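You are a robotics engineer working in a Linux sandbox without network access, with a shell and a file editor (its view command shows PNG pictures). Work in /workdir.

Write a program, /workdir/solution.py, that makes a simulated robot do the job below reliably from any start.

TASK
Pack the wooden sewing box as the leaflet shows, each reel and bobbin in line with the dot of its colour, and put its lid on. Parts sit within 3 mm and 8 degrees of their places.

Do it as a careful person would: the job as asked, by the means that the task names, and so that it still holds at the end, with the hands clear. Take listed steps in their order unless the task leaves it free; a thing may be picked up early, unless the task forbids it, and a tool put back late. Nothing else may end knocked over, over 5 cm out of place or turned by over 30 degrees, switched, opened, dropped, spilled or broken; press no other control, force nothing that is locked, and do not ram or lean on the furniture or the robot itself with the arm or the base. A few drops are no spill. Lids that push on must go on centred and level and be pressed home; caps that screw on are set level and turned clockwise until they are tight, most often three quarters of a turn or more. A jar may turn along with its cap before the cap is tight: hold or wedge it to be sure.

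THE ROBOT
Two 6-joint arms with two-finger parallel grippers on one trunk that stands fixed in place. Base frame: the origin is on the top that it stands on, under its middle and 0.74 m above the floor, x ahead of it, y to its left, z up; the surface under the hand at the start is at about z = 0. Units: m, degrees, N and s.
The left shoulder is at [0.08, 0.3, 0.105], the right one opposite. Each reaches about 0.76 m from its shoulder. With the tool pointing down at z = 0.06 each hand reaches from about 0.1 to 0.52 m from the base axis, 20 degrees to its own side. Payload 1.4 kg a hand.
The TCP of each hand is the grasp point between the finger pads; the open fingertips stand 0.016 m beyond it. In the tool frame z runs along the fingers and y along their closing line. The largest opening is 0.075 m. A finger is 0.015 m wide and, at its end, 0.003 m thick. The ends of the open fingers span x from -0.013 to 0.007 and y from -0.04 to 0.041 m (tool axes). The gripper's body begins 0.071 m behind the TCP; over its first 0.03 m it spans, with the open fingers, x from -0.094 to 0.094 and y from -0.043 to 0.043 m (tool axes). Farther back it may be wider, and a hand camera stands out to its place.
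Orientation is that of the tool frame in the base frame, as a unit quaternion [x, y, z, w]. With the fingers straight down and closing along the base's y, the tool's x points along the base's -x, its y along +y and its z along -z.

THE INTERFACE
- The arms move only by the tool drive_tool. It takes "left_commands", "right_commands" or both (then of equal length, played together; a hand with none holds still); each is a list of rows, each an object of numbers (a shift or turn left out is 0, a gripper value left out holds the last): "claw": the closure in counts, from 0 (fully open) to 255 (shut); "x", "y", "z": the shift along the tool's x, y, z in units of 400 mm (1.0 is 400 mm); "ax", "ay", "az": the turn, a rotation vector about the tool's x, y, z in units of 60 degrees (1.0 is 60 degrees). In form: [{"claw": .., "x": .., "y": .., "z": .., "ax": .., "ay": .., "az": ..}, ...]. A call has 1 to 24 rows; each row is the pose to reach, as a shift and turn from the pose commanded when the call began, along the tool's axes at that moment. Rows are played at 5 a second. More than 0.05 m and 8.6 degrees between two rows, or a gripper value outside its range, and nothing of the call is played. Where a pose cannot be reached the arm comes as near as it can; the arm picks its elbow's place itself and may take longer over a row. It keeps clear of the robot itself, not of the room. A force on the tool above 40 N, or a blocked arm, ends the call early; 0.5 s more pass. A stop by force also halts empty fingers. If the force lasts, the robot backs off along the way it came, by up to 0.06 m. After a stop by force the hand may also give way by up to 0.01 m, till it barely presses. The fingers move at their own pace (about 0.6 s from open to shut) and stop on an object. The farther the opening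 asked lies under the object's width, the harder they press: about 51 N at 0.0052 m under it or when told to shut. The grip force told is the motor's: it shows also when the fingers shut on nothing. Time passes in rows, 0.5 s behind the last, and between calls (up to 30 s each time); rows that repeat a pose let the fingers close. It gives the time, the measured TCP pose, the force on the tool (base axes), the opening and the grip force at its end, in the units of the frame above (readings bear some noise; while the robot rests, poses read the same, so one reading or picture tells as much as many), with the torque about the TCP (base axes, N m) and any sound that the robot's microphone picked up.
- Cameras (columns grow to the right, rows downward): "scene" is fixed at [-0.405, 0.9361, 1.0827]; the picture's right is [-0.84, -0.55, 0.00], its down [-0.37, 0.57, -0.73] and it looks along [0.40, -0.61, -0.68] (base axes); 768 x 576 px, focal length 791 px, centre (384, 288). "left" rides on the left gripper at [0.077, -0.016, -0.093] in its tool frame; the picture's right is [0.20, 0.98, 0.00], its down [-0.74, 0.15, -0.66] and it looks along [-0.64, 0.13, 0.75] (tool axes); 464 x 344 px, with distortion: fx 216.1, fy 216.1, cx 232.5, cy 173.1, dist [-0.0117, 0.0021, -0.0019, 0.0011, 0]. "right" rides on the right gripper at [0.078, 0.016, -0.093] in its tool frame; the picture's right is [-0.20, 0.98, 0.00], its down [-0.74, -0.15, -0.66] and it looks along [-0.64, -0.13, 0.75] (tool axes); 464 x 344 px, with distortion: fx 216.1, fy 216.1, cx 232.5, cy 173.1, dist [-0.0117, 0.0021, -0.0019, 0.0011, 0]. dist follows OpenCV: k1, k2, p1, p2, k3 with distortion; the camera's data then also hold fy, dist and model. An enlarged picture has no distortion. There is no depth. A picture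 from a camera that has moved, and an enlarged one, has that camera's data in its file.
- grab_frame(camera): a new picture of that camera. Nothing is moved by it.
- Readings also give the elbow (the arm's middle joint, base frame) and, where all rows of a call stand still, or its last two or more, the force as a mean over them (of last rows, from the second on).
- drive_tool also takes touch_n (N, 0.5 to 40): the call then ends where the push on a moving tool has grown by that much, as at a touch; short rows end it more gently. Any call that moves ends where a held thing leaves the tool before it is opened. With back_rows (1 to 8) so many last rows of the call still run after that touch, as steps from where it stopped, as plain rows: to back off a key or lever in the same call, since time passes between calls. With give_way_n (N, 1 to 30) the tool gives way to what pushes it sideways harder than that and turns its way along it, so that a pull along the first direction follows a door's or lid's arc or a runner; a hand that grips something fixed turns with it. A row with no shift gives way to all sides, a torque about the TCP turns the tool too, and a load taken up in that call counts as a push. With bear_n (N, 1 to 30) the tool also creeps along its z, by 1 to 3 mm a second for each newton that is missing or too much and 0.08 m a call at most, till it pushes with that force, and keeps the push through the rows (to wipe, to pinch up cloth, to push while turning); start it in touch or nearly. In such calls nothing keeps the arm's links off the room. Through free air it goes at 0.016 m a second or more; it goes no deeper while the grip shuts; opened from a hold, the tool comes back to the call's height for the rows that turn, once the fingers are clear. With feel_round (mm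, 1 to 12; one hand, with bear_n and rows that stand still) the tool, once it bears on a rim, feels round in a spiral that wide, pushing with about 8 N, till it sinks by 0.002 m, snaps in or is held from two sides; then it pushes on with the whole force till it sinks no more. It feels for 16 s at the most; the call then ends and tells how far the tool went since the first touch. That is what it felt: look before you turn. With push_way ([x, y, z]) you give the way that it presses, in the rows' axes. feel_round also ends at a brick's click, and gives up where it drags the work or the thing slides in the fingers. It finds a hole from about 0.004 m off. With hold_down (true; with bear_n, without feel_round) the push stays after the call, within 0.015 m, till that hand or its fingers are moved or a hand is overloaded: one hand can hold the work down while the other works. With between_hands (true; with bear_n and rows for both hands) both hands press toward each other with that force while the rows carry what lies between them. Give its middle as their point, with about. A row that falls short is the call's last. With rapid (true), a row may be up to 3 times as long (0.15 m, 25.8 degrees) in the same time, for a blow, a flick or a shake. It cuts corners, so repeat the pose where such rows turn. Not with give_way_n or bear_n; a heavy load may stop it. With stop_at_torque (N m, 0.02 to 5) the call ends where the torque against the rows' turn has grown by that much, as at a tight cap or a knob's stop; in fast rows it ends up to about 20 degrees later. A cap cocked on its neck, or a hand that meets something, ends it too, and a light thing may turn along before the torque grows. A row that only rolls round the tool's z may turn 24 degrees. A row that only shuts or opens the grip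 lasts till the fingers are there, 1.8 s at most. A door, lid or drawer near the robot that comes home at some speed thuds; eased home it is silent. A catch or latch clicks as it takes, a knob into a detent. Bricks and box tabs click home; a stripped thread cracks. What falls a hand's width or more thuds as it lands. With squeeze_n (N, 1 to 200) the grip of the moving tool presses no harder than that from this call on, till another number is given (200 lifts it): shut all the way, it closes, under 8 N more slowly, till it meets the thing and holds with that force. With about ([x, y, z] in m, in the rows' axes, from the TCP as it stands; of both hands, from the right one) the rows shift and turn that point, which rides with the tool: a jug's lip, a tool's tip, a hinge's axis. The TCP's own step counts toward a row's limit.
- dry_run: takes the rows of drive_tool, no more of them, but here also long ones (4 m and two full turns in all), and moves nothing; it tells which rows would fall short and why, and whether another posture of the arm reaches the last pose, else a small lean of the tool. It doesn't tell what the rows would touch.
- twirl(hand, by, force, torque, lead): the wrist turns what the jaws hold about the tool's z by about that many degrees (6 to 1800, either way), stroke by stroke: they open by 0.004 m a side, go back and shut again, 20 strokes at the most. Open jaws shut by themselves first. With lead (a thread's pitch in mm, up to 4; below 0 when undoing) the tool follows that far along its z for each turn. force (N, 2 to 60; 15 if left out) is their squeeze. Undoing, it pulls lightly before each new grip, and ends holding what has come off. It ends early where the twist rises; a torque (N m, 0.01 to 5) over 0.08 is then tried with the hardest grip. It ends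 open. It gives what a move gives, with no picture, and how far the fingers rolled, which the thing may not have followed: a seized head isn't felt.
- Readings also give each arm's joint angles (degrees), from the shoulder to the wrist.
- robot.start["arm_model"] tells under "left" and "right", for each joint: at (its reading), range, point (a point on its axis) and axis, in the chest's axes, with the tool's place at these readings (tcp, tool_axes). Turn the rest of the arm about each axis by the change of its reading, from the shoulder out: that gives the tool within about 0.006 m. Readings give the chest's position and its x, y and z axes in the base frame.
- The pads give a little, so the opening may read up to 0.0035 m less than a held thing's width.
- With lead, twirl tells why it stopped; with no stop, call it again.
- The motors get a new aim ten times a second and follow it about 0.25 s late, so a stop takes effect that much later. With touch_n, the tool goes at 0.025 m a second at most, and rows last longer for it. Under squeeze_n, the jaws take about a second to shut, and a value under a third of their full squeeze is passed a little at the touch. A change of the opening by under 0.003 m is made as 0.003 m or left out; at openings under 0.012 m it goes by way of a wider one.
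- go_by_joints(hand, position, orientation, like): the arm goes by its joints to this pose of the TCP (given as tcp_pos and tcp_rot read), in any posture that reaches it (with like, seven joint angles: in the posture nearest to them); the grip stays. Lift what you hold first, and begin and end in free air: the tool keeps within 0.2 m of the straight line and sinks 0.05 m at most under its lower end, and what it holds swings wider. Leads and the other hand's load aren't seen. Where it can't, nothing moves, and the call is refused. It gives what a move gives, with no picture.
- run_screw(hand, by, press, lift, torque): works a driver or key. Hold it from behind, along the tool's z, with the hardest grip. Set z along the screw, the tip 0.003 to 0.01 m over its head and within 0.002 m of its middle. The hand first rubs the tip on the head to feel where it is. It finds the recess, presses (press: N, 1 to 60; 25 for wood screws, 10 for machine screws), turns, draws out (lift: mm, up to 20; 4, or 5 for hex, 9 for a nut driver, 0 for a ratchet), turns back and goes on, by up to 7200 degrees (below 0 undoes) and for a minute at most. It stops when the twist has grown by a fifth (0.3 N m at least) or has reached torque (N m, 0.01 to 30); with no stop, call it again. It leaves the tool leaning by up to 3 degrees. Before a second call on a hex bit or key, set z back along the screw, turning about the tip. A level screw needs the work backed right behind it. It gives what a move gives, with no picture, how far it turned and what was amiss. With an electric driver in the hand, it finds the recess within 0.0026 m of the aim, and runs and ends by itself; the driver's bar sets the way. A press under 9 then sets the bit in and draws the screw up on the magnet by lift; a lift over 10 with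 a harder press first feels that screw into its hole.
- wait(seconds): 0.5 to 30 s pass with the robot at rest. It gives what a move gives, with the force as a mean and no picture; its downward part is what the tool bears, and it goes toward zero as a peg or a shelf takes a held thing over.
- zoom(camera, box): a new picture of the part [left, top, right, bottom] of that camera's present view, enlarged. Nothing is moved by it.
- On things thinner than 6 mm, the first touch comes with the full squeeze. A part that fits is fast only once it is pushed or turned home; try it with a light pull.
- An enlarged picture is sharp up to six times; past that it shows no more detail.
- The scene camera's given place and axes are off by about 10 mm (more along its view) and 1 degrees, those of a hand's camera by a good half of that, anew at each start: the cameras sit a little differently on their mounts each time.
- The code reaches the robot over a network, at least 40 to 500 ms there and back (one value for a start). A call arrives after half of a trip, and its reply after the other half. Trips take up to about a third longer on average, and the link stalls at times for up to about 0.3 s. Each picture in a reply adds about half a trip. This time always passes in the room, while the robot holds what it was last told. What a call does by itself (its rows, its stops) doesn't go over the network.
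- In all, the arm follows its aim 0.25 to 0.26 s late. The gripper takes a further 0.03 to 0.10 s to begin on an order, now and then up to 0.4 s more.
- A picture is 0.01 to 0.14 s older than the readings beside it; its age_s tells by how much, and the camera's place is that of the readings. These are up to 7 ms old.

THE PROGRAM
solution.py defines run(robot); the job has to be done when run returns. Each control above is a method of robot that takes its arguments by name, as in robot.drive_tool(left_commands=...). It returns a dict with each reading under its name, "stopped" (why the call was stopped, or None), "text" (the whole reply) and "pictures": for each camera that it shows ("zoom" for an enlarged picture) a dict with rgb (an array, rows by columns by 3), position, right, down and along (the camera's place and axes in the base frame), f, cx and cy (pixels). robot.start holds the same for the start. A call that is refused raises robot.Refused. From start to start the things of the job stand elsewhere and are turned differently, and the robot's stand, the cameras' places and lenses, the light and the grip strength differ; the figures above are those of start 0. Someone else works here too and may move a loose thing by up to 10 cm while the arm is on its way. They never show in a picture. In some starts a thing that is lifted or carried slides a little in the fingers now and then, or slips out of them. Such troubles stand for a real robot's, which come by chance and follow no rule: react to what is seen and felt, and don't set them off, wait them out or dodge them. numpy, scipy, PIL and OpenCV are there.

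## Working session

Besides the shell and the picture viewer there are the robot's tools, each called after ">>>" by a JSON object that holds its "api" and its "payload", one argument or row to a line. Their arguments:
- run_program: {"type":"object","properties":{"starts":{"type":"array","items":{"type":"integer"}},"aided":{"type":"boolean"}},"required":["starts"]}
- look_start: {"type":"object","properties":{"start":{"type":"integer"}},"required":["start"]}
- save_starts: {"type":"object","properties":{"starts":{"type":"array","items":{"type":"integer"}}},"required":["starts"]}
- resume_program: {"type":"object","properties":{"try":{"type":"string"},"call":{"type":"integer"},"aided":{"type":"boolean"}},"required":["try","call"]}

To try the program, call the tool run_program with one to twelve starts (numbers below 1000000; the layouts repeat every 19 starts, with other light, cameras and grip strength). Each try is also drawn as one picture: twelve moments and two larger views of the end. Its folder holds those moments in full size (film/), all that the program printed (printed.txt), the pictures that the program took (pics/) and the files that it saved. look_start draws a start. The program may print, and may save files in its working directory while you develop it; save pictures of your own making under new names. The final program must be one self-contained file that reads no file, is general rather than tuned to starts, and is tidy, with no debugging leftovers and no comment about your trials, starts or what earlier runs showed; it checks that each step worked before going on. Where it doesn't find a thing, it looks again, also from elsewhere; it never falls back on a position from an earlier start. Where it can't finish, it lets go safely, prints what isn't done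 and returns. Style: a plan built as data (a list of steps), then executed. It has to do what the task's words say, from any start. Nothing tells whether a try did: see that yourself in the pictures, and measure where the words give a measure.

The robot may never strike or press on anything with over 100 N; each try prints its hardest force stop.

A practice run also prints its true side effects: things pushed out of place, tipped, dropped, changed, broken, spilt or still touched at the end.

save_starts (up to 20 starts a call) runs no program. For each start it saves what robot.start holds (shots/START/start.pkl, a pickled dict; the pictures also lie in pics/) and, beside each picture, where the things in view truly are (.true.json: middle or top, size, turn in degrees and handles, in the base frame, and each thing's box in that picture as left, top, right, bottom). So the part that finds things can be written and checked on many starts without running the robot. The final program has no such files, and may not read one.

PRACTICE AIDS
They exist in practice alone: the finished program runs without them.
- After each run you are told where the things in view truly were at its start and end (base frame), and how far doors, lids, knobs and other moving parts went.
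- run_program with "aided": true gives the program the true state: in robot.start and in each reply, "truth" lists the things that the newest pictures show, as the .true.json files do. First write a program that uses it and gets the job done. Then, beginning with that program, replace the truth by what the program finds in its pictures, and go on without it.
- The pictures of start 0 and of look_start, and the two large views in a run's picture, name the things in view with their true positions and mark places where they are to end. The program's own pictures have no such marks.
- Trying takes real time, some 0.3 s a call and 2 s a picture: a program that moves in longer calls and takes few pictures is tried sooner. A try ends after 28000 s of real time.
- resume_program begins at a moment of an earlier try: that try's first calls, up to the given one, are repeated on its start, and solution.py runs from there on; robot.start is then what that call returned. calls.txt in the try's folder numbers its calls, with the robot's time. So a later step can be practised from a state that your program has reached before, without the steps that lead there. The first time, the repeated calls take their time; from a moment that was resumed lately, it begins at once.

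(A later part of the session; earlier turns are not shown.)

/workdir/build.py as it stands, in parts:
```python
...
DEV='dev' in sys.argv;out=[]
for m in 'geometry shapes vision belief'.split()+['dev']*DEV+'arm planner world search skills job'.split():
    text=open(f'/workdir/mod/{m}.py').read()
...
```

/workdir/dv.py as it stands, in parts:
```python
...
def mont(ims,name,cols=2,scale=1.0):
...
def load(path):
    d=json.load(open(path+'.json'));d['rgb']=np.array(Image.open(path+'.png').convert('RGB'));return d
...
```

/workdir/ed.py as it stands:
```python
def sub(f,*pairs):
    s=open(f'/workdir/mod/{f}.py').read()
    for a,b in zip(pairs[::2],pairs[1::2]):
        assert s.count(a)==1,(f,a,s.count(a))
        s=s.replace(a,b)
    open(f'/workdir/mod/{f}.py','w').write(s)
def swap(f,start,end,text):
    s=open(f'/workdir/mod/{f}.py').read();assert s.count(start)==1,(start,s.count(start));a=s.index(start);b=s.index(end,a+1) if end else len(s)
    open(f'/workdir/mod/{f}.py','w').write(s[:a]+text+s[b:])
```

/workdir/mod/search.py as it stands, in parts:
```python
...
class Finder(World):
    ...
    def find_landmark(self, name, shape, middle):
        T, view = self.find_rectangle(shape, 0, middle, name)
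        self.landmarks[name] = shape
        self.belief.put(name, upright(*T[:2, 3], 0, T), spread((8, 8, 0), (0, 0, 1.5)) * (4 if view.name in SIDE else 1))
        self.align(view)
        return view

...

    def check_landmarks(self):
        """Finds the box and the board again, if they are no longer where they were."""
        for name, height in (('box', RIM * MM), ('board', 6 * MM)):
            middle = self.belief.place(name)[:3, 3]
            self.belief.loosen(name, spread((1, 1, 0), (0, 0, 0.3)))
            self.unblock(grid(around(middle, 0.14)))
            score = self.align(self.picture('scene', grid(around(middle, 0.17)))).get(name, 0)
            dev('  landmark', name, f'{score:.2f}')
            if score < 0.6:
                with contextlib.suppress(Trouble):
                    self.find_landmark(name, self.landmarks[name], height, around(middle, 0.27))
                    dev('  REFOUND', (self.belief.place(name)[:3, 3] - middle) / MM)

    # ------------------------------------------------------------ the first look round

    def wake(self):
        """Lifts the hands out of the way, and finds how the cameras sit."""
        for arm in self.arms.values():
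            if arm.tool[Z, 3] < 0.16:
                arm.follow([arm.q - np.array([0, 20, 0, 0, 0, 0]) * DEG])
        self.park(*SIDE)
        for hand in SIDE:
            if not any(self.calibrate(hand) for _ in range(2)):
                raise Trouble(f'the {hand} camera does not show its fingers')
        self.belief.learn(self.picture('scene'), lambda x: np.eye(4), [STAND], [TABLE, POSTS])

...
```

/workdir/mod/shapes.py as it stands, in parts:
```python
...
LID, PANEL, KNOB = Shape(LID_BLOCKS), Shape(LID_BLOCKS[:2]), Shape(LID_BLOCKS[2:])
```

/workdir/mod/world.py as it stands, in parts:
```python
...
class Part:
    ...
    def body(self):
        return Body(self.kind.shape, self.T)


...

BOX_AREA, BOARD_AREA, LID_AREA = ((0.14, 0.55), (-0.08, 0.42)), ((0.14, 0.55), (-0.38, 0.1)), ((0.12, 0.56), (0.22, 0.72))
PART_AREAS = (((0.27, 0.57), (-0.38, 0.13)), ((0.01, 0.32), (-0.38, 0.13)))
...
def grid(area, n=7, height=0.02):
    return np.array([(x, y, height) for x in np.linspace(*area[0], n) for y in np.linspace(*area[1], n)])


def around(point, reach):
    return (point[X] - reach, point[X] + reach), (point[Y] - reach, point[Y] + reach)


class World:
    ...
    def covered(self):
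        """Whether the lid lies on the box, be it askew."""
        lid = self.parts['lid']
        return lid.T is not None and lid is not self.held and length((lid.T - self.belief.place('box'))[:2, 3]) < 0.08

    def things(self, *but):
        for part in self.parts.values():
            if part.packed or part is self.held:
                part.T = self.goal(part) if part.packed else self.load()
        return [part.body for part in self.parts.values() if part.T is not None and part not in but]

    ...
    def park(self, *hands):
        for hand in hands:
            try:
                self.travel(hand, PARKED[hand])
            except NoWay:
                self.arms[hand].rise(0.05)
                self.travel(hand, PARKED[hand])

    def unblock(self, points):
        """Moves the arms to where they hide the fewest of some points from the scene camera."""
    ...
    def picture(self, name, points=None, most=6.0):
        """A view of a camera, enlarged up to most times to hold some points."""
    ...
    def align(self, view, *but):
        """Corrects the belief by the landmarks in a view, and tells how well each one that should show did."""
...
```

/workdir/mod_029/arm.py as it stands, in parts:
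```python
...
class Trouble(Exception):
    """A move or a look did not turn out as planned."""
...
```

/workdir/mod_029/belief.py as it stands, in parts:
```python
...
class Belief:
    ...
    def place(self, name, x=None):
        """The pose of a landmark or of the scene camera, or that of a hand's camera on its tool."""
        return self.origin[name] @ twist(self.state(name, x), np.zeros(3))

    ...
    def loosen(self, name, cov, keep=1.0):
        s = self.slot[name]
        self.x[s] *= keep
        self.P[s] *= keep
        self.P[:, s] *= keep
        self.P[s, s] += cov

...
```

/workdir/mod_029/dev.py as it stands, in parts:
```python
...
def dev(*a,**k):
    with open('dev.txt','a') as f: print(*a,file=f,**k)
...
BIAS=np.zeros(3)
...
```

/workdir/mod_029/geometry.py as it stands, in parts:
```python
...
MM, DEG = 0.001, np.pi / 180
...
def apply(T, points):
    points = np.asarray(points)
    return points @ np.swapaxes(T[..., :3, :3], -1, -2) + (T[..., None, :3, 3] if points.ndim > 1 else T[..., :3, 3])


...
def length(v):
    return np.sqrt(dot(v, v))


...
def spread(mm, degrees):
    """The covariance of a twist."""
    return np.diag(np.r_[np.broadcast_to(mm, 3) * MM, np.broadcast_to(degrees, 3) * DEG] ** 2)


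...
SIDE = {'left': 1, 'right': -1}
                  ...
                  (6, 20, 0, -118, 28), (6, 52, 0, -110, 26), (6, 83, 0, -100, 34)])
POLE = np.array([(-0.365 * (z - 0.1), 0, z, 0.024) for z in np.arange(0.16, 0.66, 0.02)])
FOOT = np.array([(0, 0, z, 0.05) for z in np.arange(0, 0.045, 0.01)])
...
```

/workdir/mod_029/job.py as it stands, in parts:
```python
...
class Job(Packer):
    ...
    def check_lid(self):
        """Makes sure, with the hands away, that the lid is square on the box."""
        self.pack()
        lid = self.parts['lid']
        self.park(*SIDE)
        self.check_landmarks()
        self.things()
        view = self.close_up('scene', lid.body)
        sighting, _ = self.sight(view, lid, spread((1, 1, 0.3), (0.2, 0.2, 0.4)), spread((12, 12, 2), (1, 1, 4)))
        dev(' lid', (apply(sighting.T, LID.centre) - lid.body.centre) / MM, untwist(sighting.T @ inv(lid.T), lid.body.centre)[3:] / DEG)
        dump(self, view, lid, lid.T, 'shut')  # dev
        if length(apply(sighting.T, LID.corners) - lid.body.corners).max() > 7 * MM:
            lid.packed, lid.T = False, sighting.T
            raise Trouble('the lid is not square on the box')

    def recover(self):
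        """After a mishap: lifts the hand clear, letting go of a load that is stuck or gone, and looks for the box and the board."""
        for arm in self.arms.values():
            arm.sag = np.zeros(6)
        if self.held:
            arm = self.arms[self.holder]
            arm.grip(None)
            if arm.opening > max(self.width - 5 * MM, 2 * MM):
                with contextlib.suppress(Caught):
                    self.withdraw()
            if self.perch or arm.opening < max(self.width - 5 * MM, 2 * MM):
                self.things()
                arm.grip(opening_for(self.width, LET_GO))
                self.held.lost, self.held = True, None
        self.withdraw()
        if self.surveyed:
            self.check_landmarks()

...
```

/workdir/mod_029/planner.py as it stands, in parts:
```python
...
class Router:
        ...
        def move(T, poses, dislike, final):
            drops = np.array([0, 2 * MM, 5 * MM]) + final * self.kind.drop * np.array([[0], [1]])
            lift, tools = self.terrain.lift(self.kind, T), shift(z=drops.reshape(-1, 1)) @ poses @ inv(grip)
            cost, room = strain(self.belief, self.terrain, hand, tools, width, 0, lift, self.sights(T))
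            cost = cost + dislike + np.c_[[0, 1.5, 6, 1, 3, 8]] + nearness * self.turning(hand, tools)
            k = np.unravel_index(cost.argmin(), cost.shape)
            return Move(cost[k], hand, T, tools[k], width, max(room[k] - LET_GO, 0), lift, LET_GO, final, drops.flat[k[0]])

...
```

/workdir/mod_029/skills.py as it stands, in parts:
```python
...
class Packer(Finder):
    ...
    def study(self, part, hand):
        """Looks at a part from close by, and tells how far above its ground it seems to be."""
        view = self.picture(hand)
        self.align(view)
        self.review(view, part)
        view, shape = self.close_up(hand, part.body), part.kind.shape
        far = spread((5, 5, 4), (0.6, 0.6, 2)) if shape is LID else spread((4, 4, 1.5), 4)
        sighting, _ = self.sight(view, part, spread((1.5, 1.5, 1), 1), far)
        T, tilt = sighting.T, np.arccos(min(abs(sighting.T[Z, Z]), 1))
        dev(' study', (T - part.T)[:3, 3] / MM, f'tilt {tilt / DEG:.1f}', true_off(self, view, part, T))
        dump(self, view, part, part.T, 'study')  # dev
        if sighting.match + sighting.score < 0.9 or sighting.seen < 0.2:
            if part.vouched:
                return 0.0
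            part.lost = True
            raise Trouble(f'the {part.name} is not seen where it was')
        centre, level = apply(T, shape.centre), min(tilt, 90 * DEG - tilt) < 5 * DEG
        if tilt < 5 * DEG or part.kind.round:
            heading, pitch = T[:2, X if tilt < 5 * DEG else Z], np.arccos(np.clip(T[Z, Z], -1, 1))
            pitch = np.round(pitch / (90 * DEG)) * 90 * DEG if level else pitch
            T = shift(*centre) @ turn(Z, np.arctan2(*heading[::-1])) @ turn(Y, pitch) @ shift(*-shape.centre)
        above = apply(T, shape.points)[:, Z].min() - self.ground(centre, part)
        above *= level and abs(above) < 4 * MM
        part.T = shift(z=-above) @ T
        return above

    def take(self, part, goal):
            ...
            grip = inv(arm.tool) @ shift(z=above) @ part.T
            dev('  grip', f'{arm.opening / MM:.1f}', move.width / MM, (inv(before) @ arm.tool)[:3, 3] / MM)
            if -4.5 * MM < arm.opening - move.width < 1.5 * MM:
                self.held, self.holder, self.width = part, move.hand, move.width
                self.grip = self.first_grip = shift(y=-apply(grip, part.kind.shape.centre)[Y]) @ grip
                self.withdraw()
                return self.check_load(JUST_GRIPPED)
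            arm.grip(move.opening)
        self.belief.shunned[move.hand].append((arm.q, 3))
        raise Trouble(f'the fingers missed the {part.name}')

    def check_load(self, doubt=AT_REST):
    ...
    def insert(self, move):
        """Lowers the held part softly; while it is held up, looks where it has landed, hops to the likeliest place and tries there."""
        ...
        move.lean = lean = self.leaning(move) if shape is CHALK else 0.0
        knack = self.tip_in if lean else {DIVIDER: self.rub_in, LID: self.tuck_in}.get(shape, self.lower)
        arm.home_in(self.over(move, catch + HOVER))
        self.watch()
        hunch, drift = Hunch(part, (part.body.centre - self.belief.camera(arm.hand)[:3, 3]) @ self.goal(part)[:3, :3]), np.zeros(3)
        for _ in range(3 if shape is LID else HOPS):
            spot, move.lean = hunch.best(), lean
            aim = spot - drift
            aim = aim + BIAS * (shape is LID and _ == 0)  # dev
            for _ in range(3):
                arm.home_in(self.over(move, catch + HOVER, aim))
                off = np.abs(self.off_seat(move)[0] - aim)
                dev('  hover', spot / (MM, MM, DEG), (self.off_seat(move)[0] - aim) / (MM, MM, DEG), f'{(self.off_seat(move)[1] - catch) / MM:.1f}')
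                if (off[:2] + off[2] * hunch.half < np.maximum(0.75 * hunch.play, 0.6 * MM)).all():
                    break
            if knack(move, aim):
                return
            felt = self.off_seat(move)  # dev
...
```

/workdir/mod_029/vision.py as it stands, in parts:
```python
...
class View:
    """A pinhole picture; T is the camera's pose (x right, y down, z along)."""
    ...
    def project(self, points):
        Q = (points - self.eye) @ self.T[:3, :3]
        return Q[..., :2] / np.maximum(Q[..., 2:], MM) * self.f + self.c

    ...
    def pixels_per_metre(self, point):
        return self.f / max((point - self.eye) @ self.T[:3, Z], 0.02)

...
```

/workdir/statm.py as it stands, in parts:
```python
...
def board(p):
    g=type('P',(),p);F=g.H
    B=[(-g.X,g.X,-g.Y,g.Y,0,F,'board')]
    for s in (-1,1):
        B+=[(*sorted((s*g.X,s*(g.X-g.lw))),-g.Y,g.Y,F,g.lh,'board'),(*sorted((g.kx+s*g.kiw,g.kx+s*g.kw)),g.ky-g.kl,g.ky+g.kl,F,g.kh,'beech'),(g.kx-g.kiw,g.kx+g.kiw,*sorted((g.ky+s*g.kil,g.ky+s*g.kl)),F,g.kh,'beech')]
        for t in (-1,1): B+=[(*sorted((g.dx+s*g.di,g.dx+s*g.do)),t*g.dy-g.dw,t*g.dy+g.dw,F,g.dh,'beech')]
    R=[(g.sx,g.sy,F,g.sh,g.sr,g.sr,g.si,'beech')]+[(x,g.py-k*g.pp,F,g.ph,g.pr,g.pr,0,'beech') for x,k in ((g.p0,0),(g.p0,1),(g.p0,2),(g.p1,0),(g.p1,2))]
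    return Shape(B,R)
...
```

```bash
cd /workdir && export OMP_NUM_THREADS=1 && python - <<'E'
from ed import *
sub('world',"BOX_AREA, BOARD_AREA, LID_AREA = ((0.14, 0.55), (-0.08, 0.42)), ((0.14, 0.55), (-0.38, 0.1)), ((0.12, 0.56), (0.22, 0.72))",
 "BOX_SIDE, BOARD_SIDE, LID_SIDE = np.array([(0.34, 0.17), (0.34, -0.13), (0.34, 0.47)])")
sub('search',"BOX_AREA","BOX_SIDE","BOARD_AREA","BOARD_SIDE","LID_AREA","LID_SIDE")
swap('search','    def check_landmarks','    # ------------------------------------------------------------ the first','''    def refind_box(self):
        """Finds the box again, if it is no longer where it was."""
        middle = self.belief.place('box')[:3, 3]
        self.belief.loosen('box', spread((1, 1, 0), (0, 0, 0.3)))
        self.unblock(grid(around(middle, 0.14)))
        score = self.align(self.picture('scene', grid(around(middle, 0.17)))).get('box', 0)
        dev('  landmark', f'{score:.2f}')
        if score < 0.6:
            with contextlib.suppress(Trouble):
                self.find_landmark('box', self.landmarks['box'], middle)
                dev('  REFOUND', (self.belief.place('box')[:3, 3] - middle) / MM)

''')
sub('job',"""        if self.surveyed:
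            self.check_landmarks()""","""        if self.surveyed and not self.covered():
            self.refind_box()""",
"looks for the box and the board.","looks for the box.",
"""        self.check_landmarks()
        self.things()
""","""        self.unblock(grid(around(lid.body.centre, 0.14)))
        self.things()
""",
"if length(apply(sighting.T, LID.corners) - lid.body.corners).max() > 7 * MM:","if sighting.score > 0.55 and length(apply(sighting.T, LID.corners) - lid.body.corners).max() > 8 * MM:")
E
sed -n 175,301p mod/planner.py; grep -h " lid \[" runs/029*/dev.txt
```

```text
    T: np.ndarray = None
    tool: np.ndarray = None
    width: float = 0.0
    room: float = 0.0
    lift: float = 0.0
    gap: float = 0.0
    final: bool = False
    drop: float = 0.0
    lean: float = 0.0

    @property
    def opening(self):
        return opening_for(self.width, self.gap + min(self.room / 2, 2 * self.gap + MM))


class Router:
    """Plans one part's way to its goal, if need be over stops on the table, where the other hand or another grip takes over.
    With no goal, any stop far enough from where the part is will do. spare holds further poses where it may rest."""

    def __init__(self, belief, terrain, kind, goal, source, spare=()):
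        self.belief, self.terrain, self.kind, self.goal, self.source, self.spare = belief, terrain, kind, goal, source, spare
        self.stops, self.depth, self.onward = [], 0, {hand: np.full(kind.grasps.shape[:2], np.inf) for hand in SIDE}
        for hand, drop in itertools.product(SIDE, {0, kind.drop}) if goal is not None else ():
            self.onward[hand] = np.minimum(self.onward[hand], self.table(hand, shift(z=drop) @ goal) + (drop > 0) + lopsided(kind.offsets))

    def sights(self, T):
        """Points of the part that the hand's camera should see just before it is at pose T."""
        centre = self.kind.shape.centre
        return apply(shift(z=8 * MM) @ T, centre + 0.6 * (self.kind.shape.corners - centre))

    def strains(self, hand, T, grasps, gap=GAP):
        lift = self.terrain.lift(self.kind, T)
        both = [strain(self.belief, self.terrain, hand, T @ grasps[:, k], width, gap, lift, self.sights(T)) for k, width in enumerate(self.kind.widths)]
        return *np.stack(both, 2), lift

    def table(self, hand, T):
        """The least strain at a pose for each tilt and hold."""
        grasps = self.kind.grasps[:, :, :len(self.kind.spins) * (1 + (T[Z, Z] < 0.5 and len(self.kind.flips) > 1))]
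        return self.strains(hand, T, grasps, 0)[0].min(2)

    def rests(self, lying):
        """Poses on free parts of the table, well apart."""
        kind, rests = self.kind, [*self.spare]
        spots = shift(*np.array(list(itertools.product(np.arange(0.13, 0.4, 0.02), np.arange(-0.3, 0.3, 0.02)))).T)
        if lying:
            turns = turn(Z, np.arange(6) * np.pi / 3) @ shift(-kind.shape.centre[Z], 0, kind.shape.hi[X]) @ turn(Y, 90 * DEG)
        else:
            turns = turn(Z, np.arange(1 if kind.round else 6) * np.pi / 6)
        for R in turns:
            outline = apply(R, kind.outline) * (1, 1, 0) + (0, 0, MM)
            room = self.terrain.clearance(carry(spots, np.c_[outline, np.zeros(len(outline))]))
            merit = np.minimum(room, 0.05) - 0.2 * length(spots[:, :2, 3] - (0.2, 0))
            if self.goal is None:
                merit[length(spots[:, :2, 3] - self.source[:2, 3]) < 0.08] = -1
            for _ in range(5 if len(turns) == 1 else 2):
                k = np.where(room > 0.012, merit, -1).argmax()
                if room[k] > 0.012 and merit[k] > -1:
                    rests.append(spots[k] @ R)
                    merit[length(spots[:, :2, 3] - spots[k, :2, 3]) < 0.055] = -1
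        return rests

    def leans(self, T, anyhow=False):
        """By how many steps of tilt a part may be set down askew at a stop, and the dislike of each."""
        most = int(self.kind.lean / (6 * DEG) + 0.01) if T[Z, Z] > 0.5 else 0
        return [(k, 1.5 * (k / max(most, 1)) ** 2 if abs(k) <= most else 40 + abs(k)) for k in range(-15, 16) if abs(k) <= most or anyhow]

    def widen(self):
        """Adds stops where the part stands, and the next time stops where it lies."""
        self.depth += 1
        if self.depth == 1 or self.kind.round:
            self.stops += [[T, {hand: self.table(hand, T) for hand in SIDE}, np.inf] for T in self.rests(self.depth > 1)]
        for _ in range(2):
            for stop in self.stops:
                T, tables, _ = stop
                done = self.goal is None and T[Z, Z] > 0.5
                stop[2] = 0 if done else RELAY * (1 + (T[Z, Z] < 0.5)) + min((tables[h] + self.kind.dislike + self.onward[h]).min() for h in SIDE)
            for (T, tables, later), hand in itertools.product(self.stops, SIDE):
                for k, dislike in self.leans(T):
                    self.onward[hand] = np.minimum(self.onward[hand], np.roll(tables[hand], k, 0) + dislike + later)

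    def search(self, moves):
        while True:
            best = min(moves(), key=lambda move: move.cost, default=Move(np.inf))
            if best.cost < (RELAY + 1, 4 * RELAY, np.inf)[self.depth] or self.depth == 2:
                return best
            self.widen()

    def take(self, T, nearness=0.0):
        """The best grasp of the part at pose T; with nearness, one that needs little turning of the hand."""
        tools = T @ self.kind.grasps

        def moves():
            for hand, (cost, room, lift) in strains.items():
                total = cost + (self.onward[hand] + self.kind.dislike)[..., None] + nearness * self.turning(hand, tools)
                k = np.unravel_index(total.argmin(), total.shape)
                yield Move(total[k] + (GAP - gap) / MM * 3, hand, T, tools[k], self.kind.widths[k[1]], room[k], lift, gap)

        for gap in (GAP, LET_GO):
            strains = {hand: self.strains(hand, T, self.kind.grasps, gap) for hand in SIDE}
            if any(np.isfinite(cost).any() for cost, _, _ in strains.values()) and np.isfinite((best := self.search(moves)).cost):
                return best
        return Move(np.inf)

    def put(self, hand, grip, width, nearness=0.0):
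        """The best place to bring the part to, held at pose grip in the tool; if nothing else fits, it is set down anyhow."""
        def move(T, poses, dislike, final):
            drops = np.array([0, 2 * MM, 5 * MM]) + final * self.kind.drop * np.array([[0], [1]])
            lift, tools = self.terrain.lift(self.kind, T), shift(z=drops.reshape(-1, 1)) @ poses @ inv(grip)
            cost, room = strain(self.belief, self.terrain, hand, tools, width, 0, lift, self.sights(T))
            cost = cost + dislike + np.c_[[0, 1.5, 6, 1, 3, 8]] + nearness * self.turning(hand, tools)
            k = np.unravel_index(cost.argmin(), cost.shape)
            return Move(cost[k], hand, T, tools[k], width, max(room[k] - LET_GO, 0), lift, LET_GO, final, drops.flat[k[0]])

        def moves(anyhow=False):
            if self.goal is not None:
                yield move(self.goal, self.goal @ self.kind.twins, lopsided(apply(inv(grip), PINCH)[X] * (not self.kind.round)), True)
            for T, _, later in self.stops:
                for k, dislike in self.leans(T, anyhow):
                    poses = T @ self.kind.twins @ twist(np.r_[0, 0, 0, grip[Y, :3] * k * 6 * DEG], self.kind.shape.centre)
                    poses[:, Z, 3] += apply(T, self.kind.outline)[:, Z].min() - apply(poses, self.kind.outline)[..., Z].min(1)
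                    yield move(T, poses, dislike + min(later, 100), False)

        best = self.search(moves)
        return best if np.isfinite(best.cost) else self.search(functools.partial(moves, True))

    def turning(self, hand, tools):
        return np.sqrt(np.abs(3 - np.einsum('...ij,ij', tools[..., :3, :3], self.belief.tool(hand)[:3, :3])))
    0.82/0.75 0.83/0.74 seen 0.32 seat lid [ 0.2  0.1 -2.3] tilt 0.4 
    0.91/0.32 0.87/0.89 seen 1.00 lid [ 6.9  3.8 -5.9] [ 0.6 -0.2 -0.4]
    0.82/0.75 0.82/0.76 seen 0.31 seat lid [ 1.6 -1.2  0.8] tilt 1.0 
    0.88/0.87 0.88/0.87 seen 0.37 seat lid [ 2.  -1.1  0.7] tilt 1.0 
    0.81/0.75 0.83/0.73 seen 0.32 seat lid [ 0.3  0.4 -2. ] tilt 0.3 
    0.87/0.69 0.91/0.77 seen 1.00 lid [ 2.1  0.6 -0. ] [-0.1  0.4 -0.1]
    0.91/0.73 0.91/0.73 seen 0.45 seat lid [ 0.7 -0.7 -0. ] tilt 0.1 
    0.83/0.78 0.84/0.85 seen 1.00 lid [ 0.   0.6 -0.3] [ 0.   0.7 -0. ]
    0.87/0.77 0.87/0.77 seen 0.45 seat lid [-0.6  0.9 -1. ] tilt 0.2 
    0.90/0.83 0.90/0.79 seen 0.68 lid [ 4.5 -3.   0.1] [-0.2  0.4  1.2]
    0.88/0.82 0.87/0.78 seen 0.45 seat lid [-0.4  0.  -1.1] tilt 0.2 
    0.89/0.82 0.89/0.86 seen 0.68 lid [ 3.7 -3.1  0.3] [-0.1 -0.   1.2]
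    0.87/0.77 0.89/0.78 seen 0.45 seat lid [ 1.5 -1.  -0.9] tilt 0.2 
    0.89/0.86 0.90/0.91 seen 0.89 lid [-0.6  0.1 -0.1] [-0.2  0.4  0. ]
    0.87/0.71 0.87/0.71 seen 0.38 seat lid [ 0.2 -0.1 -1.2] tilt 0.1 
    0.82/0.80 0.82/0.84 seen 0.82 lid [ 0.1 -0.6 -0.3] [0.3 0.  0.2]
    0.90/0.85 0.90/0.85 seen 0.38 seat lid [ 0.4 -1.4 -0.3] tilt 0.2 
    0.69/0.85 0.69/0.85 seen 0.55 lid [-2.1  1.9 -0.4] [0.  0.1 0.1]
    0.80/0.72 0.80/0.72 seen 0.39 seat lid [ 0.1 -0.7 -2.5] tilt 0.1 
    0.92/0.81 0.92/0.84 seen 0.99 lid [-0.   0.4 -0.2] [-0.2  0.3 -0.1]
  found lid [410.2 241.   26.7] [0. 0. 1.]
  found lid [357.8 -44.5  24.1] [0. 0. 1.]
    0.84/0.73 0.84/0.75 seen 0.32 seat lid [-0.  -0.  -1.2] tilt 0.1 
    0.63/0.85 0.63/0.86 seen 1.00 lid [ 0.1 -0.6 -0.9] [ 0.   0.2 -0.2]
```

```bash
cd /workdir && export OMP_NUM_THREADS=1 && grep -h -A1 "^lid " runs/029*/dev.txt runs/028*/dev.txt | grep study | cut -c1-90 | head -20; python - <<'E'
import sys;sys.path.insert(0,'mod')
from vision import *
from dv import load,mont
import cv2
HEAD=np.array([(-0.115,y,0.635,0.055) for y in (-0.03,0.03)])
ims=[]
for f in ['runs/029_start203','shots/1026','runs/029_start205','shots/1020','shots/1008','shots/1039']:
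    p=load(f+'/pics/000_scene');v=View('scene',p,np.ones(3));im=p['rgb'].copy()
    for b in np.vstack([POLE,HEAD]):
        cv2.circle(im,v.project(b[:3]).astype(int).tolist(),int(b[3]*v.pixels_per_metre(b[:3])),(0,255,0),1)
    ims.append(cv2.resize(im,(512,384)))
mont(ims,'a',3)
E
```

```text
    0.79/0.70 0.79/0.75 seen 0.36 study [-4.   4.7  0.2] tilt 2.9 
    0.82/0.80 0.82/0.80 seen 0.31 study [-0.1 -0.9  3.4] tilt 0.2 
    0.82/0.76 0.82/0.76 seen 0.31 study [-0.4 -0.1  0.2] tilt 1.1 
    0.74/0.32 0.77/0.82 seen 0.44 study [-10.7   5.9  -4.2] tilt 0.8 
    0.87/0.87 0.87/0.86 seen 0.45 study [-2.4  4.2 -0.3] tilt 1.1 
    0.90/0.79 0.87/0.80 seen 0.46 study [-0.   0.5 -1.4] tilt 0.3 
    0.89/0.82 0.89/0.82 seen 0.44 study [-0.1  0.3 -1.8] tilt 0.3 
    0.77/0.21 0.83/0.83 seen 0.32 study [-6.2  8.7  0.2] tilt 0.9 
    0.67/0.32 0.79/0.80 seen 0.38 study [10.3 -1.  -1.4] tilt 0.8 
    0.85/0.86 0.85/0.85 seen 0.38 study [-0.9  1.5  0.1] tilt 0.8 
    -0.03/0.06 0.18/0.27 seen 0.49 study [-23.5  11.9   0.1] tilt 0.2 
    0.70/0.15 0.71/0.25 seen 0.19 study [  0.1 -16.2   7.4] tilt 0.1 
    0.84/0.37 0.86/0.86 seen 0.32 study [-7.8  8.8 -1. ] tilt 1.3 
    0.79/0.68 0.79/0.68 seen 0.37 study [-1.8  4.3  0.2] tilt 1.9 
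    0.74/0.77 0.74/0.77 seen 0.39 study [-1.7  4.  -1.1] tilt 0.9 
    0.78/0.89 0.78/0.89 seen 0.39 study [-3.4  2.2 -2.2] tilt 0.4 
```

View /workdir/v/a.png

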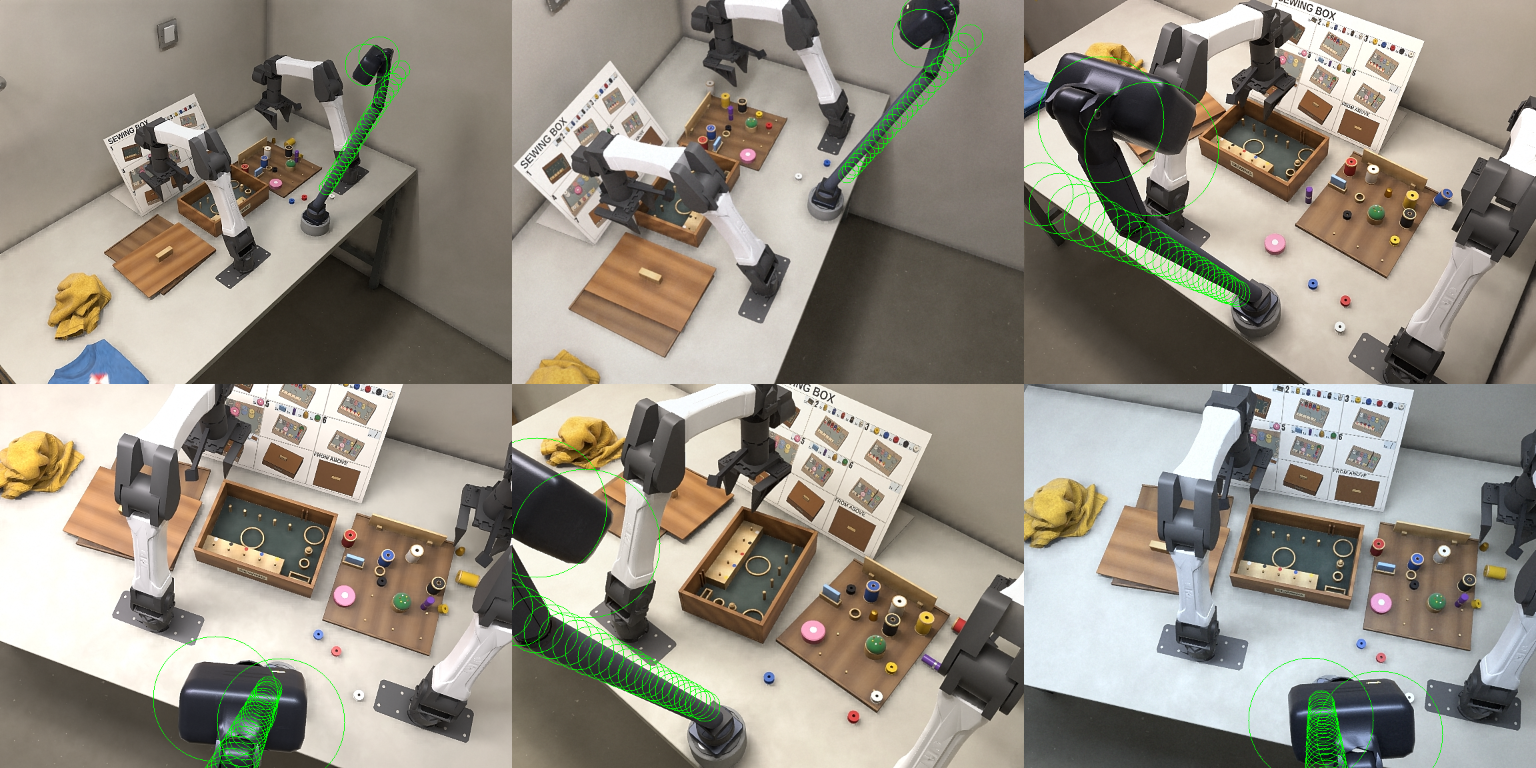

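```bash
cd /workdir && export OMP_NUM_THREADS=1 && python - <<'E'
from ed import *
sub('geometry',"POLE = np.array([(-0.365 * (z - 0.1), 0, z, 0.024) for z in np.arange(0.16, 0.66, 0.02)])",
"POLE = np.array([*((max(-0.365 * (z - 0.1), -0.15), 0, z, 0.024) for z in np.arange(0.16, 0.66, 0.02)), *((-0.113, y, 0.645, 0.044) for y in (-0.028, 0.028))])")
sub('skills',"if sighting.match + sighting.score < 0.9 or sighting.seen < 0.2:","if sighting.match + sighting.score < (1.25 if shape is LID else 0.9) or sighting.seen < 0.2:",
"""        self.belief.shunned[move.hand].append((arm.q, 3))
        raise Trouble(f'the fingers missed""","""        self.belief.shunned[move.hand].append((arm.q, 3))
        part.lost = True
        raise Trouble(f'the fingers missed""",
"            aim = aim + BIAS * (shape is LID and _ == 0)  # dev\n","")
sub('job',"""        self.park(*SIDE)
        self.unblock(grid(around(lid""","""        self.unblock(grid(around(lid""")
E
cat build.py; python build.py dev "ONLY=('lid',)"
```

```text
"""build.py [dev] [ONLY=(...)] [RESUME=(run,n)]: joins mod/*.py into solution.py"""
import re,sys
DEV='dev' in sys.argv;out=[]
for m in 'geometry shapes vision belief'.split()+['dev']*DEV+'arm planner world search skills job'.split():
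    text=open(f'/workdir/mod/{m}.py').read()
    if m=='dev': text+=''.join(a+'\n' for a in sys.argv if '=' in a)
    lines=[l for l in text.split('\n') if not re.match(r'from \w+ import \*',l)]
    if not DEV: lines=[l for l in lines if not l.endswith('# dev') and not l.strip().startswith('dev(')]
    out.append('\n'.join(lines).strip('\n'))
head=open('/workdir/mod/head.txt').read()
open('/workdir/solution.py','w').write(head+'\n\n\n'.join(out)+'\n')
compile(open('/workdir/solution.py').read(),'solution.py','exec');print(sum(o.count('\n') for o in out),'lines')
2298 lines
```

>>> {"api": "run_program", "payload": {
  "starts": [205,1011,1008,1028],
  "aided": true
}}

```text
start 205: the program ran to its end; ended at 167 s after 96 calls; force stops 0; side effects: none; picture: runs/032_start205/film.png
truly, at the start (base frame, m): wooden sewing box middle [0.365, 0.245, 0.034], turned -90.0 degrees; cotton reel middle [0.445, -0.028, 0.028], turned 149.0 degrees; plastic bobbin middle [0.071, -0.157, 0.006], turned -88.0 degrees; cotton reel middle [0.375, -0.158, 0.028], turned -90.0 degrees; plastic bobbin middle [0.315, -0.034, 0.012], turned -90.0 degrees; cotton reel middle [0.435, 0.028, 0.028], turned -90.0 degrees; plastic bobbin middle [0.127, -0.138, 0.006], turned -80.0 degrees; cotton reel middle [0.482, -0.201, 0.025], turned -171.0 degrees; plastic bobbin middle [0.121, -0.061, 0.006], turned -43.0 degrees; cotton reel middle [0.426, -0.141, 0.028], turned 29.0 degrees; plastic bobbin middle [0.315, -0.158, 0.012], turned -90.0 degrees; pink tape measure middle [0.154, 0.062, 0.009], turned 152.0 degrees; green pincushion middle [0.347, -0.091, 0.026], turned 109.0 degrees; brass thimble middle [0.428, -0.085, 0.017], turned 178.0 degrees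; purple needle tube middle [0.303, 0.067, 0.026], turned 132.0 degrees; blue marking chalk middle [0.375, 0.028, 0.026], turned -90.0 degrees
truly, at the end (base frame, m): wooden sewing box middle [0.365, 0.245, 0.034], turned -90.0 degrees; cotton reel middle [0.445, -0.028, 0.028], turned 149.0 degrees; plastic bobbin middle [0.071, -0.157, 0.006], turned -88.0 degrees; cotton reel middle [0.375, -0.158, 0.028], turned -90.0 degrees; plastic bobbin middle [0.315, -0.034, 0.012], turned -90.0 degrees; cotton reel middle [0.435, 0.028, 0.028], turned -90.0 degrees; plastic bobbin middle [0.127, -0.138, 0.006], turned -80.0 degrees; cotton reel middle [0.482, -0.201, 0.025], turned -171.0 degrees; plastic bobbin middle [0.121, -0.061, 0.006], turned -43.0 degrees; cotton reel middle [0.426, -0.141, 0.028], turned 29.0 degrees; plastic bobbin middle [0.315, -0.158, 0.012], turned -90.0 degrees; pink tape measure middle [0.154, 0.062, 0.009], turned 152.0 degrees; green pincushion middle [0.347, -0.091, 0.026], turned 109.0 degrees; brass thimble middle [0.428, -0.085, 0.017], turned 178.0 degrees; purple needle tube middle [0.303, 0.067, 0.026], turned 132.0 degrees; blue marking chalk middle [0.375, 0.028, 0.026], turned -90.0 degrees
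The sewing box is packed and its lid is on.

start 1011: the program ran to its end; ended at 361 s after 230 calls; force stops 0; side effects: none; picture: runs/032_start1011/film.png
truly, at the start (base frame, m): wooden sewing box middle [0.303, 0.236, 0.034], turned 157.0 degrees; cotton reel middle [0.435, -0.096, 0.028], turned -90.0 degrees; plastic bobbin middle [0.257, -0.014, 0.012], turned -123.0 degrees; cotton reel middle [0.374, -0.184, 0.028], turned -135.0 degrees; plastic bobbin middle [0.315, -0.034, 0.012], turned -90.0 degrees; cotton reel middle [0.385, -0.064, 0.028], turned 148.0 degrees; plastic bobbin middle [0.138, -0.035, 0.006], turned 156.0 degrees; cotton reel middle [0.435, -0.158, 0.028], turned -90.0 degrees; pink tape measure middle [0.056, -0.091, 0.009], turned -8.0 degrees; green pincushion middle [0.315, -0.096, 0.026], turned -90.0 degrees; brass thimble middle [0.508, -0.209, 0.008], turned -1.0 degrees; purple needle tube middle [0.389, -0.129, 0.032], turned 165.0 degrees; blue marking chalk middle [0.375, 0.028, 0.026], turned -90.0 degrees; wooden divider middle [0.487, -0.065, 0.031], turned 0.0 degrees; sewing box lid middle [0.306, 0.599, 0.024], turned -91.0 degrees; leaflet middle [0.629, 0.196, 0.133], turned -89.0 degrees
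truly, at the end (base frame, m): wooden sewing box middle [0.303, 0.236, 0.034], turned 157.0 degrees; cotton reel middle [0.435, -0.096, 0.028], turned -90.0 degrees; plastic bobbin middle [0.257, -0.014, 0.012], turned -123.0 degrees; cotton reel middle [0.374, -0.184, 0.028], turned -135.0 degrees; plastic bobbin middle [0.315, -0.034, 0.012], turned -90.0 degrees; cotton reel middle [0.385, -0.064, 0.028], turned 148.0 degrees; cotton reel middle [0.309, -0.174, 0.028], turned 120.0 degrees; cotton reel middle [0.435, -0.158, 0.028], turned -90.0 degrees; plastic bobbin middle [0.313, 0.02, 0.012], turned -22.0 degrees; pink tape measure middle [0.056, -0.091, 0.009], turned -8.0 degrees; green pincushion middle [0.315, -0.096, 0.026], turned -90.0 degrees; brass thimble middle [0.508, -0.209, 0.008], turned -1.0 degrees; purple needle tube middle [0.389, -0.129, 0.032], turned 165.0 degrees; blue marking chalk middle [0.375, 0.028, 0.026], turned -90.0 degrees; wooden divider middle [0.487, -0.065, 0.031], turned 0.0 degrees; sewing box lid middle [0.303, 0.235, 0.08], turned 157.0 degrees
The sewing box is packed and its lid is on.

start 1008: the program ran to its end; ended at 167 s after 89 calls; force stops 0; side effects: none; picture: runs/032_start1008/film.png
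truly, at the start (base frame, m): wooden sewing box middle [0.314, 0.195, 0.034], turned -166.0 degrees; cotton reel middle [0.435, -0.096, 0.028], turned -90.0 degrees; plastic bobbin middle [0.246, -0.169, 0.012], turned 125.0 degrees; cotton reel middle [0.388, -0.109, 0.028], turned 11.0 degrees; plastic bobbin middle [0.424, 0.009, 0.012], turned 125.0 degrees; cotton reel middle [0.487, -0.224, 0.015], turned -180.0 degrees; plastic bobbin middle [0.189, -0.157, 0.006], turned 98.0 degrees; cotton reel middle [0.435, -0.034, 0.028], turned -90.0 degrees; plastic bobbin middle [0.151, 0.01, 0.006], turned -131.0 degrees; cotton reel middle [0.435, -0.158, 0.028], turned -90.0 degrees; plastic bobbin middle [0.315, -0.158, 0.012], turned -90.0 degrees; pink tape measure middle [0.283, 0.005, 0.015], turned -4.0 degrees; green pincushion middle [0.329, -0.111, 0.026], turned 77.0 degrees; brass thimble middle [0.396, -0.066, 0.017], turned 108.0 degrees; purple needle tube middle [0.379, -0.218, 0.008], turned -1.0 degrees; blue marking chalk middle [0.375, 0.028, 0.026], turned -90.0 degrees
truly, at the end (base frame, m): wooden sewing box middle [0.314, 0.195, 0.034], turned -166.0 degrees; cotton reel middle [0.435, -0.096, 0.028], turned -90.0 degrees; plastic bobbin middle [0.246, -0.169, 0.012], turned 125.0 degrees; cotton reel middle [0.388, -0.109, 0.028], turned 11.0 degrees; plastic bobbin middle [0.424, 0.009, 0.012], turned 125.0 degrees; cotton reel middle [0.487, -0.224, 0.015], turned -180.0 degrees; plastic bobbin middle [0.189, -0.157, 0.006], turned 98.0 degrees; cotton reel middle [0.435, -0.034, 0.028], turned -90.0 degrees; plastic bobbin middle [0.151, 0.01, 0.006], turned -131.0 degrees; cotton reel middle [0.435, -0.158, 0.028], turned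 -90.0 degrees; plastic bobbin middle [0.315, -0.158, 0.012], turned -90.0 degrees; pink tape measure middle [0.283, 0.005, 0.015], turned -4.0 degrees; green pincushion middle [0.329, -0.111, 0.026], turned 77.0 degrees; brass thimble middle [0.396, -0.066, 0.017], turned 108.0 degrees; purple needle tube middle [0.379, -0.218, 0.008], turned -1.0 degrees; blue marking chalk middle [0.375, 0.028, 0.026], turned -90.0 degrees
The sewing box is packed and its lid is on.

start 1028: the program ran to its end; ended at 158 s after 89 calls; force stops 0; side effects: none; picture: runs/032_start1028/film.png
truly, at the start (base frame, m): wooden sewing box middle [0.369, 0.227, 0.034], turned 92.0 degrees; cotton reel middle [0.435, -0.096, 0.028], turned -90.0 degrees; plastic bobbin middle [0.281, -0.19, 0.01], turned 84.0 degrees; cotton reel middle [0.375, -0.158, 0.028], turned -90.0 degrees; plastic bobbin middle [0.413, 0.023, 0.012], turned 104.0 degrees; cotton reel middle [0.307, 0.007, 0.028], turned -77.0 degrees; plastic bobbin middle [0.194, 0.064, 0.006], turned 98.0 degrees; cotton reel middle [0.435, -0.034, 0.028], turned -90.0 degrees; plastic bobbin middle [0.245, 0.042, 0.012], turned -120.0 degrees; cotton reel middle [0.371, -0.077, 0.028], turned 51.0 degrees; plastic bobbin middle [0.315, -0.158, 0.012], turned -90.0 degrees; pink tape measure middle [0.141, 0.049, 0.009], turned -94.0 degrees; green pincushion middle [0.315, -0.096, 0.026], turned -90.0 degrees; brass thimble middle [0.46, -0.2, 0.011], turned 24.0 degrees; purple needle tube middle [0.436, -0.16, 0.032], turned -32.0 degrees; blue marking chalk middle [0.375, 0.028, 0.026], turned -90.0 degrees
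truly, at the end (base frame, m): wooden sewing box middle [0.369, 0.227, 0.034], turned 92.0 degrees; cotton reel middle [0.435, -0.096, 0.028], turned -90.0 degrees; plastic bobbin middle [0.281, -0.19, 0.01], turned 84.0 degrees; cotton reel middle [0.375, -0.158, 0.028], turned -90.0 degrees; plastic bobbin middle [0.413, 0.023, 0.012], turned 104.0 degrees; cotton reel middle [0.307, 0.007, 0.028], turned -77.0 degrees; plastic bobbin middle [0.194, 0.064, 0.006], turned 98.0 degrees; cotton reel middle [0.435, -0.034, 0.028], turned -90.0 degrees; plastic bobbin middle [0.245, 0.042, 0.012], turned -120.0 degrees; cotton reel middle [0.371, -0.077, 0.028], turned 51.0 degrees; plastic bobbin middle [0.315, -0.158, 0.012], turned -90.0 degrees; pink tape measure middle [0.141, 0.049, 0.009], turned -94.0 degrees; green pincushion middle [0.315, -0.096, 0.026], turned -90.0 degrees; brass thimble middle [0.46, -0.2, 0.011], turned 24.0 degrees; purple needle tube middle [0.436, -0.16, 0.032], turned -32.0 degrees; blue marking chalk middle [0.375, 0.028, 0.026], turned -90.0 degrees
The sewing box is packed and its lid is on.
```

```bash
cd /workdir; for s in 205 1011 1008 1028; do echo "== $s"; cat runs/032_start$s/dev.txt | cut -c1-170 | head -50; done
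```

```text
== 205
calibrate left 0.91 [ 6.8 -3.  -0.6  0.1  0.3 -0.4]
calibrate right 0.96 [-9.1  4.1 -1.6  0.1 -0.1  0.7]
  rectangle scene 0.91 [366.3 245.7  -0.9]
  rectangle scene 0.66 [365.8 -65.1  -0.4]
  rectangle scene 0.00 False
  rectangle left 0.78 [323.2 559.1   7.5]
dots ('white', 'black', 'red', 'blue', 'yellow') [0 1 2 3 4]
lid 53 80 144
    0.87/0.80 0.87/0.81 seen 0.37 study [ 1.   0.9 -0.1] tilt 1.1 
  take left cost 0.5 room 99.5 above -0.2
  down [0.4 0.5 0.3] [-0.  -0.2  0.   0.  -0.1  0. ]
  grip 17.8 18.0 [ 1.5 -0.3  2.6]
    0.85/0.84 0.85/0.82 seen 0.40 load [-1.3  0.5  0.4] [-0.2  1.1 -0.1] 
  put cost 0.4 room 98.0 True [365.9 244.8  62. ]
    0.90/0.81 0.90/0.82 seen 0.40 load [-0.6  0.   0.1] [ 0.  -0.  -0.1] 
    0.91/0.85 0.91/0.84 seen 0.40 load [ 0.  0. -0.] [-0.  -0.1 -0.1] 
  hover [0. 0. 0.] [ 0.4 -0.6  0. ] 4.8
  dip [3.5 4.8 0.1] 5.6 [ 0.  -0.6 -0.8]
  levelled [ 0.3 -0.8 -0.1] -0.8 0.8 [-4.6  0.4 -2.3]
  in -2.0 lag 1.1 [ 1.5  0.5 -0. ] 0.4 [-0.3  0.9 -1.2]
  pressed 12 [-0.2 -0.4 -1.7] [-0.9  1.2 11.5]
  after 0.7
  pressed 19 [-0.3 -1.2 -1.9] [ 2.1 -0.5 18.3]
  after -0.1
    0.90/0.80 0.90/0.81 seen 0.38 seat lid [-0.3 -0.8 -0.8] tilt 0.1 
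    0.72/0.80 0.71/0.83 seen 0.94 lid [-0.2 -0.8 -0.4] [-0.1  0.2  0.1]
END [] 96 166.8 307
== 1011
calibrate left 0.93 [ 1.8  1.8 -2.6  0.2  0.3 -0.2]
calibrate right 0.94 [ 1.6 -0.4 -0.1  0.   0.2  0.3]
  rectangle scene 0.84 [303.8 234.    0.9]
  rectangle scene 0.35 [417.2  84.2   0.7]
  rectangle right 0.78 [364.9 -67.    4.2]
  rectangle scene 0.70 [306.6 600.2   5.3]
dots ('white', 'black', 'red', 'blue', 'yellow') [0 1 2 3 4]
unseen tape measure
  hunt tape measure [129.7  20.9  24.3] 0.51 11
unseen blue bobbin
  hunt blue bobbin [138.1 -33.1   5.8] 0.58 8
  found blue bobbin [138.2 -32.9   5.5] [0. 0. 1.]
unseen red bobbin
  hunt red bobbin [130.2  17.6   5.4] 0.56 11
  found red bobbin [129.9  16.9   6.5] [-0.  0.  1.]
lid 191 298 550
    0.73/0.73 0.73/0.73 seen 0.38 study [-2.6  2.3  1. ] tilt 1.2 TRUE [ 7.6 -3.9 -1. ] t0
  take left cost 0.2 room 99.5 above 1.0
  down [-0.4  1.  -1.1] [-0.   0.2 -0.2  0.2  0.  -0. ]
  grip 17.8 18.0 [0.1 0.6 1.1]
    0.85/0.80 0.85/0.80 seen 0.34 load [1.1 0.2 0.2] [-0.4 -0.9 -0.2] TRUE [ 6.7 -2.6 -1.2] t1
  put cost 0.1 room 98.0 True [301.2 239.7  62. ]
    0.75/0.76 0.75/0.73 seen 0.34 load [ 0.2  0.  -0.1] [ 0.1 -0.1 -0.1] 
    0.78/0.74 0.78/0.74 seen 0.34 load [ 0.2  0.  -0.1] [ 0.1  0.  -0.1] 
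  hover [0. 0. 0.] [ 0.2 -0.3 -0.1] 3.6
  dip [ 3.8  5.  -0.4] 5.3 [ 2.2 -0.2 -1.4]
  levelled [ 0.6 -0.5 -0.2] 0.9 3.2 [ 0.  -0.2 -1.8]
  in -1.8 lag 1.1 [ 1.3  0.9 -0.1] 0.5 [ 1.6  0.4 -0.6]
  in -2.0 lag 1.4 [ 2.1  0.6 -0.1] 0.3 [ 1.5 -0.2  0.6]
  pressed 12 [-0.  -0.7 -2.3] [-1.6  0.7  6.3]
  after -0.9
  pressed 19 [-0.2 -0.7 -2.7] [-0.8  0.7 14.6]
  after -0.5
    0.84/0.73 0.84/0.74 seen 0.38 seat lid [ 0.  -0.8 -0.8] tilt 0.1 
    0.48/0.71 0.48/0.70 seen 0.94 lid [-0.8  1.5 -0.2] [-0.1 -0.   0. ]
END [] 230 361.4 680
== 1008
calibrate left 0.89 [-4.6  0.  -1.8 -0.5 -0.6 -1.4]
calibrate right 0.93 [-3.6 -3.2  2.5  0.4  0.6  0.8]
  rectangle scene 0.90 [314.7 195.   -0.5]
  rectangle scene 0.70 [364.7 -66.7   0.8]
  rectangle scene 0.72 [380.1 530.4   5.6]
dots ('white', 'black', 'red', 'blue', 'yellow') [0 1 2 3 4]
lid 43 63 145
    0.74/0.66 0.75/0.77 seen 0.39 study [-3.8  9.3 -0.2] tilt 2.1 
  take left cost 0.3 room 99.5 above -0.2
    0.72/0.76 0.75/0.72 seen 0.38 study [-0.2  0.7 -0.2] tilt 2.0 
  take left cost 0.3 room 99.5 above -0.2
  down [0.5 0.6 0.7] [-0.  -0.1 -0.2  0.2 -0.   0. ]
  grip 17.7 18.0 [0.  0.3 1.6]
    0.86/0.78 0.88/0.81 seen 0.35 load [0.9 0.3 0.4] [-0.  -1.3  0.2] 
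  put cost 0.1 room 98.0 True [314.2 194.   62. ]
    0.70/0.84 0.70/0.82 seen 0.35 load [1.4 0.  0.1] [ 0.1 -0.4 -0.2] 
    0.71/0.86 0.71/0.86 seen 0.35 load [1.4 0.  0. ] [ 0.2 -0.4 -0.2] 
  hover [0. 0. 0.] [-0.6 -0.9  0.2] 3.8
  dip [3.5 3.9 0.2] 4.2 [-1.8  1.4 -2. ]
  levelled [-1.8 -1.7 -0.1] 0.3 1.3 [ 0.5  0.3 -1.8]
  in -2.0 lag 1.3 [-1.7 -0.7 -0.3] 0.1 [-1.   0.3 -0.7]
  pressed 12 [ 0.5  1.2 -3.5] [-0.7  1.5  8.4]
  after -1.5
  pressed 19 [ 1.   0.5 -3.8] [-0.2  0.5 14.5]
  after -1.1
    0.77/0.79 0.77/0.80 seen 0.40 seat lid [ 0.3 -0.  -2.8] tilt 0.3 
    0.69/0.87 0.70/0.88 seen 1.00 lid [ 0.2  0.3 -0.5] [-0.2  0.1  0.1]
END [] 89 166.8 323
== 1028
calibrate left 0.91 [ 3.6  5.3  1.7 -0.2  0.  -0.5]
calibrate right 0.96 [ -8.7   1.  -21.1   0.9  -0.3   0.3]
  rectangle scene 0.87 [369.5 228.   -3.8]
  rectangle scene 0.69 [365.1 -64.    1. ]
  rectangle scene 0.76 [300.  587.    4.2]
dots ('white', 'black', 'red', 'blue', 'yellow') [0 1 2 3 4]
lid 47 65 131
    0.75/0.78 0.75/0.77 seen 0.38 study [-5.9  5.  -0.3] tilt 2.0 
  take left cost 0.3 room 99.5 above -0.3
  down [-0.4 -0.1 -1.8] [-0.   0.1 -0.1  0.1  0.1  0.1]
  grip 17.8 18.0 [-0.  -0.  -0.2]
    0.84/0.87 0.84/0.87 seen 0.34 load [ 0.7  0.2 -0.2] [-0.4 -1.7 -0.1] 
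  put cost 0.2 room 98.0 True [368.9 228.   62. ]
    0.89/0.78 0.89/0.78 seen 0.34 load [ 0.1 -0.  -0. ] [ 0.1  0.  -0.1] 
    0.92/0.80 0.92/0.78 seen 0.34 load [ 0.  -0.1  0.1] [ 0.2  0.1 -0. ] 
  hover [0. 0. 0.] [ 0.7  0.3 -0.4] 3.6
  dip [ 4.7  2.6 -0. ] 5.7 [ 0.  -1.4 -1.6]
  levelled [-1.1 -0.4 -0.1] 1.5 2.6 [ 1.2 -0.9 -0.8]
  in -2.0 lag 0.0 [ 0.8  0.8 -0.1] -1.2 [ 0.8 -1.1 -0.6]
  pressed 12 [-0.7 -0.9 -3.3] [ 0.9 -1.4  8.8]
  after -0.9
  pressed 19 [-0.7 -0.8 -4.2] [-1.7 -0.6 14.5]
  after -1.3
    0.92/0.81 0.92/0.81 seen 0.33 seat lid [ 0.1  0.1 -1.3] tilt 0.1 
    0.61/0.72 0.61/0.85 seen 1.00 lid [ 1.8  1.3 -2.8] [ 0.1  0.  -0.1]
END [] 89 158.4 297
```

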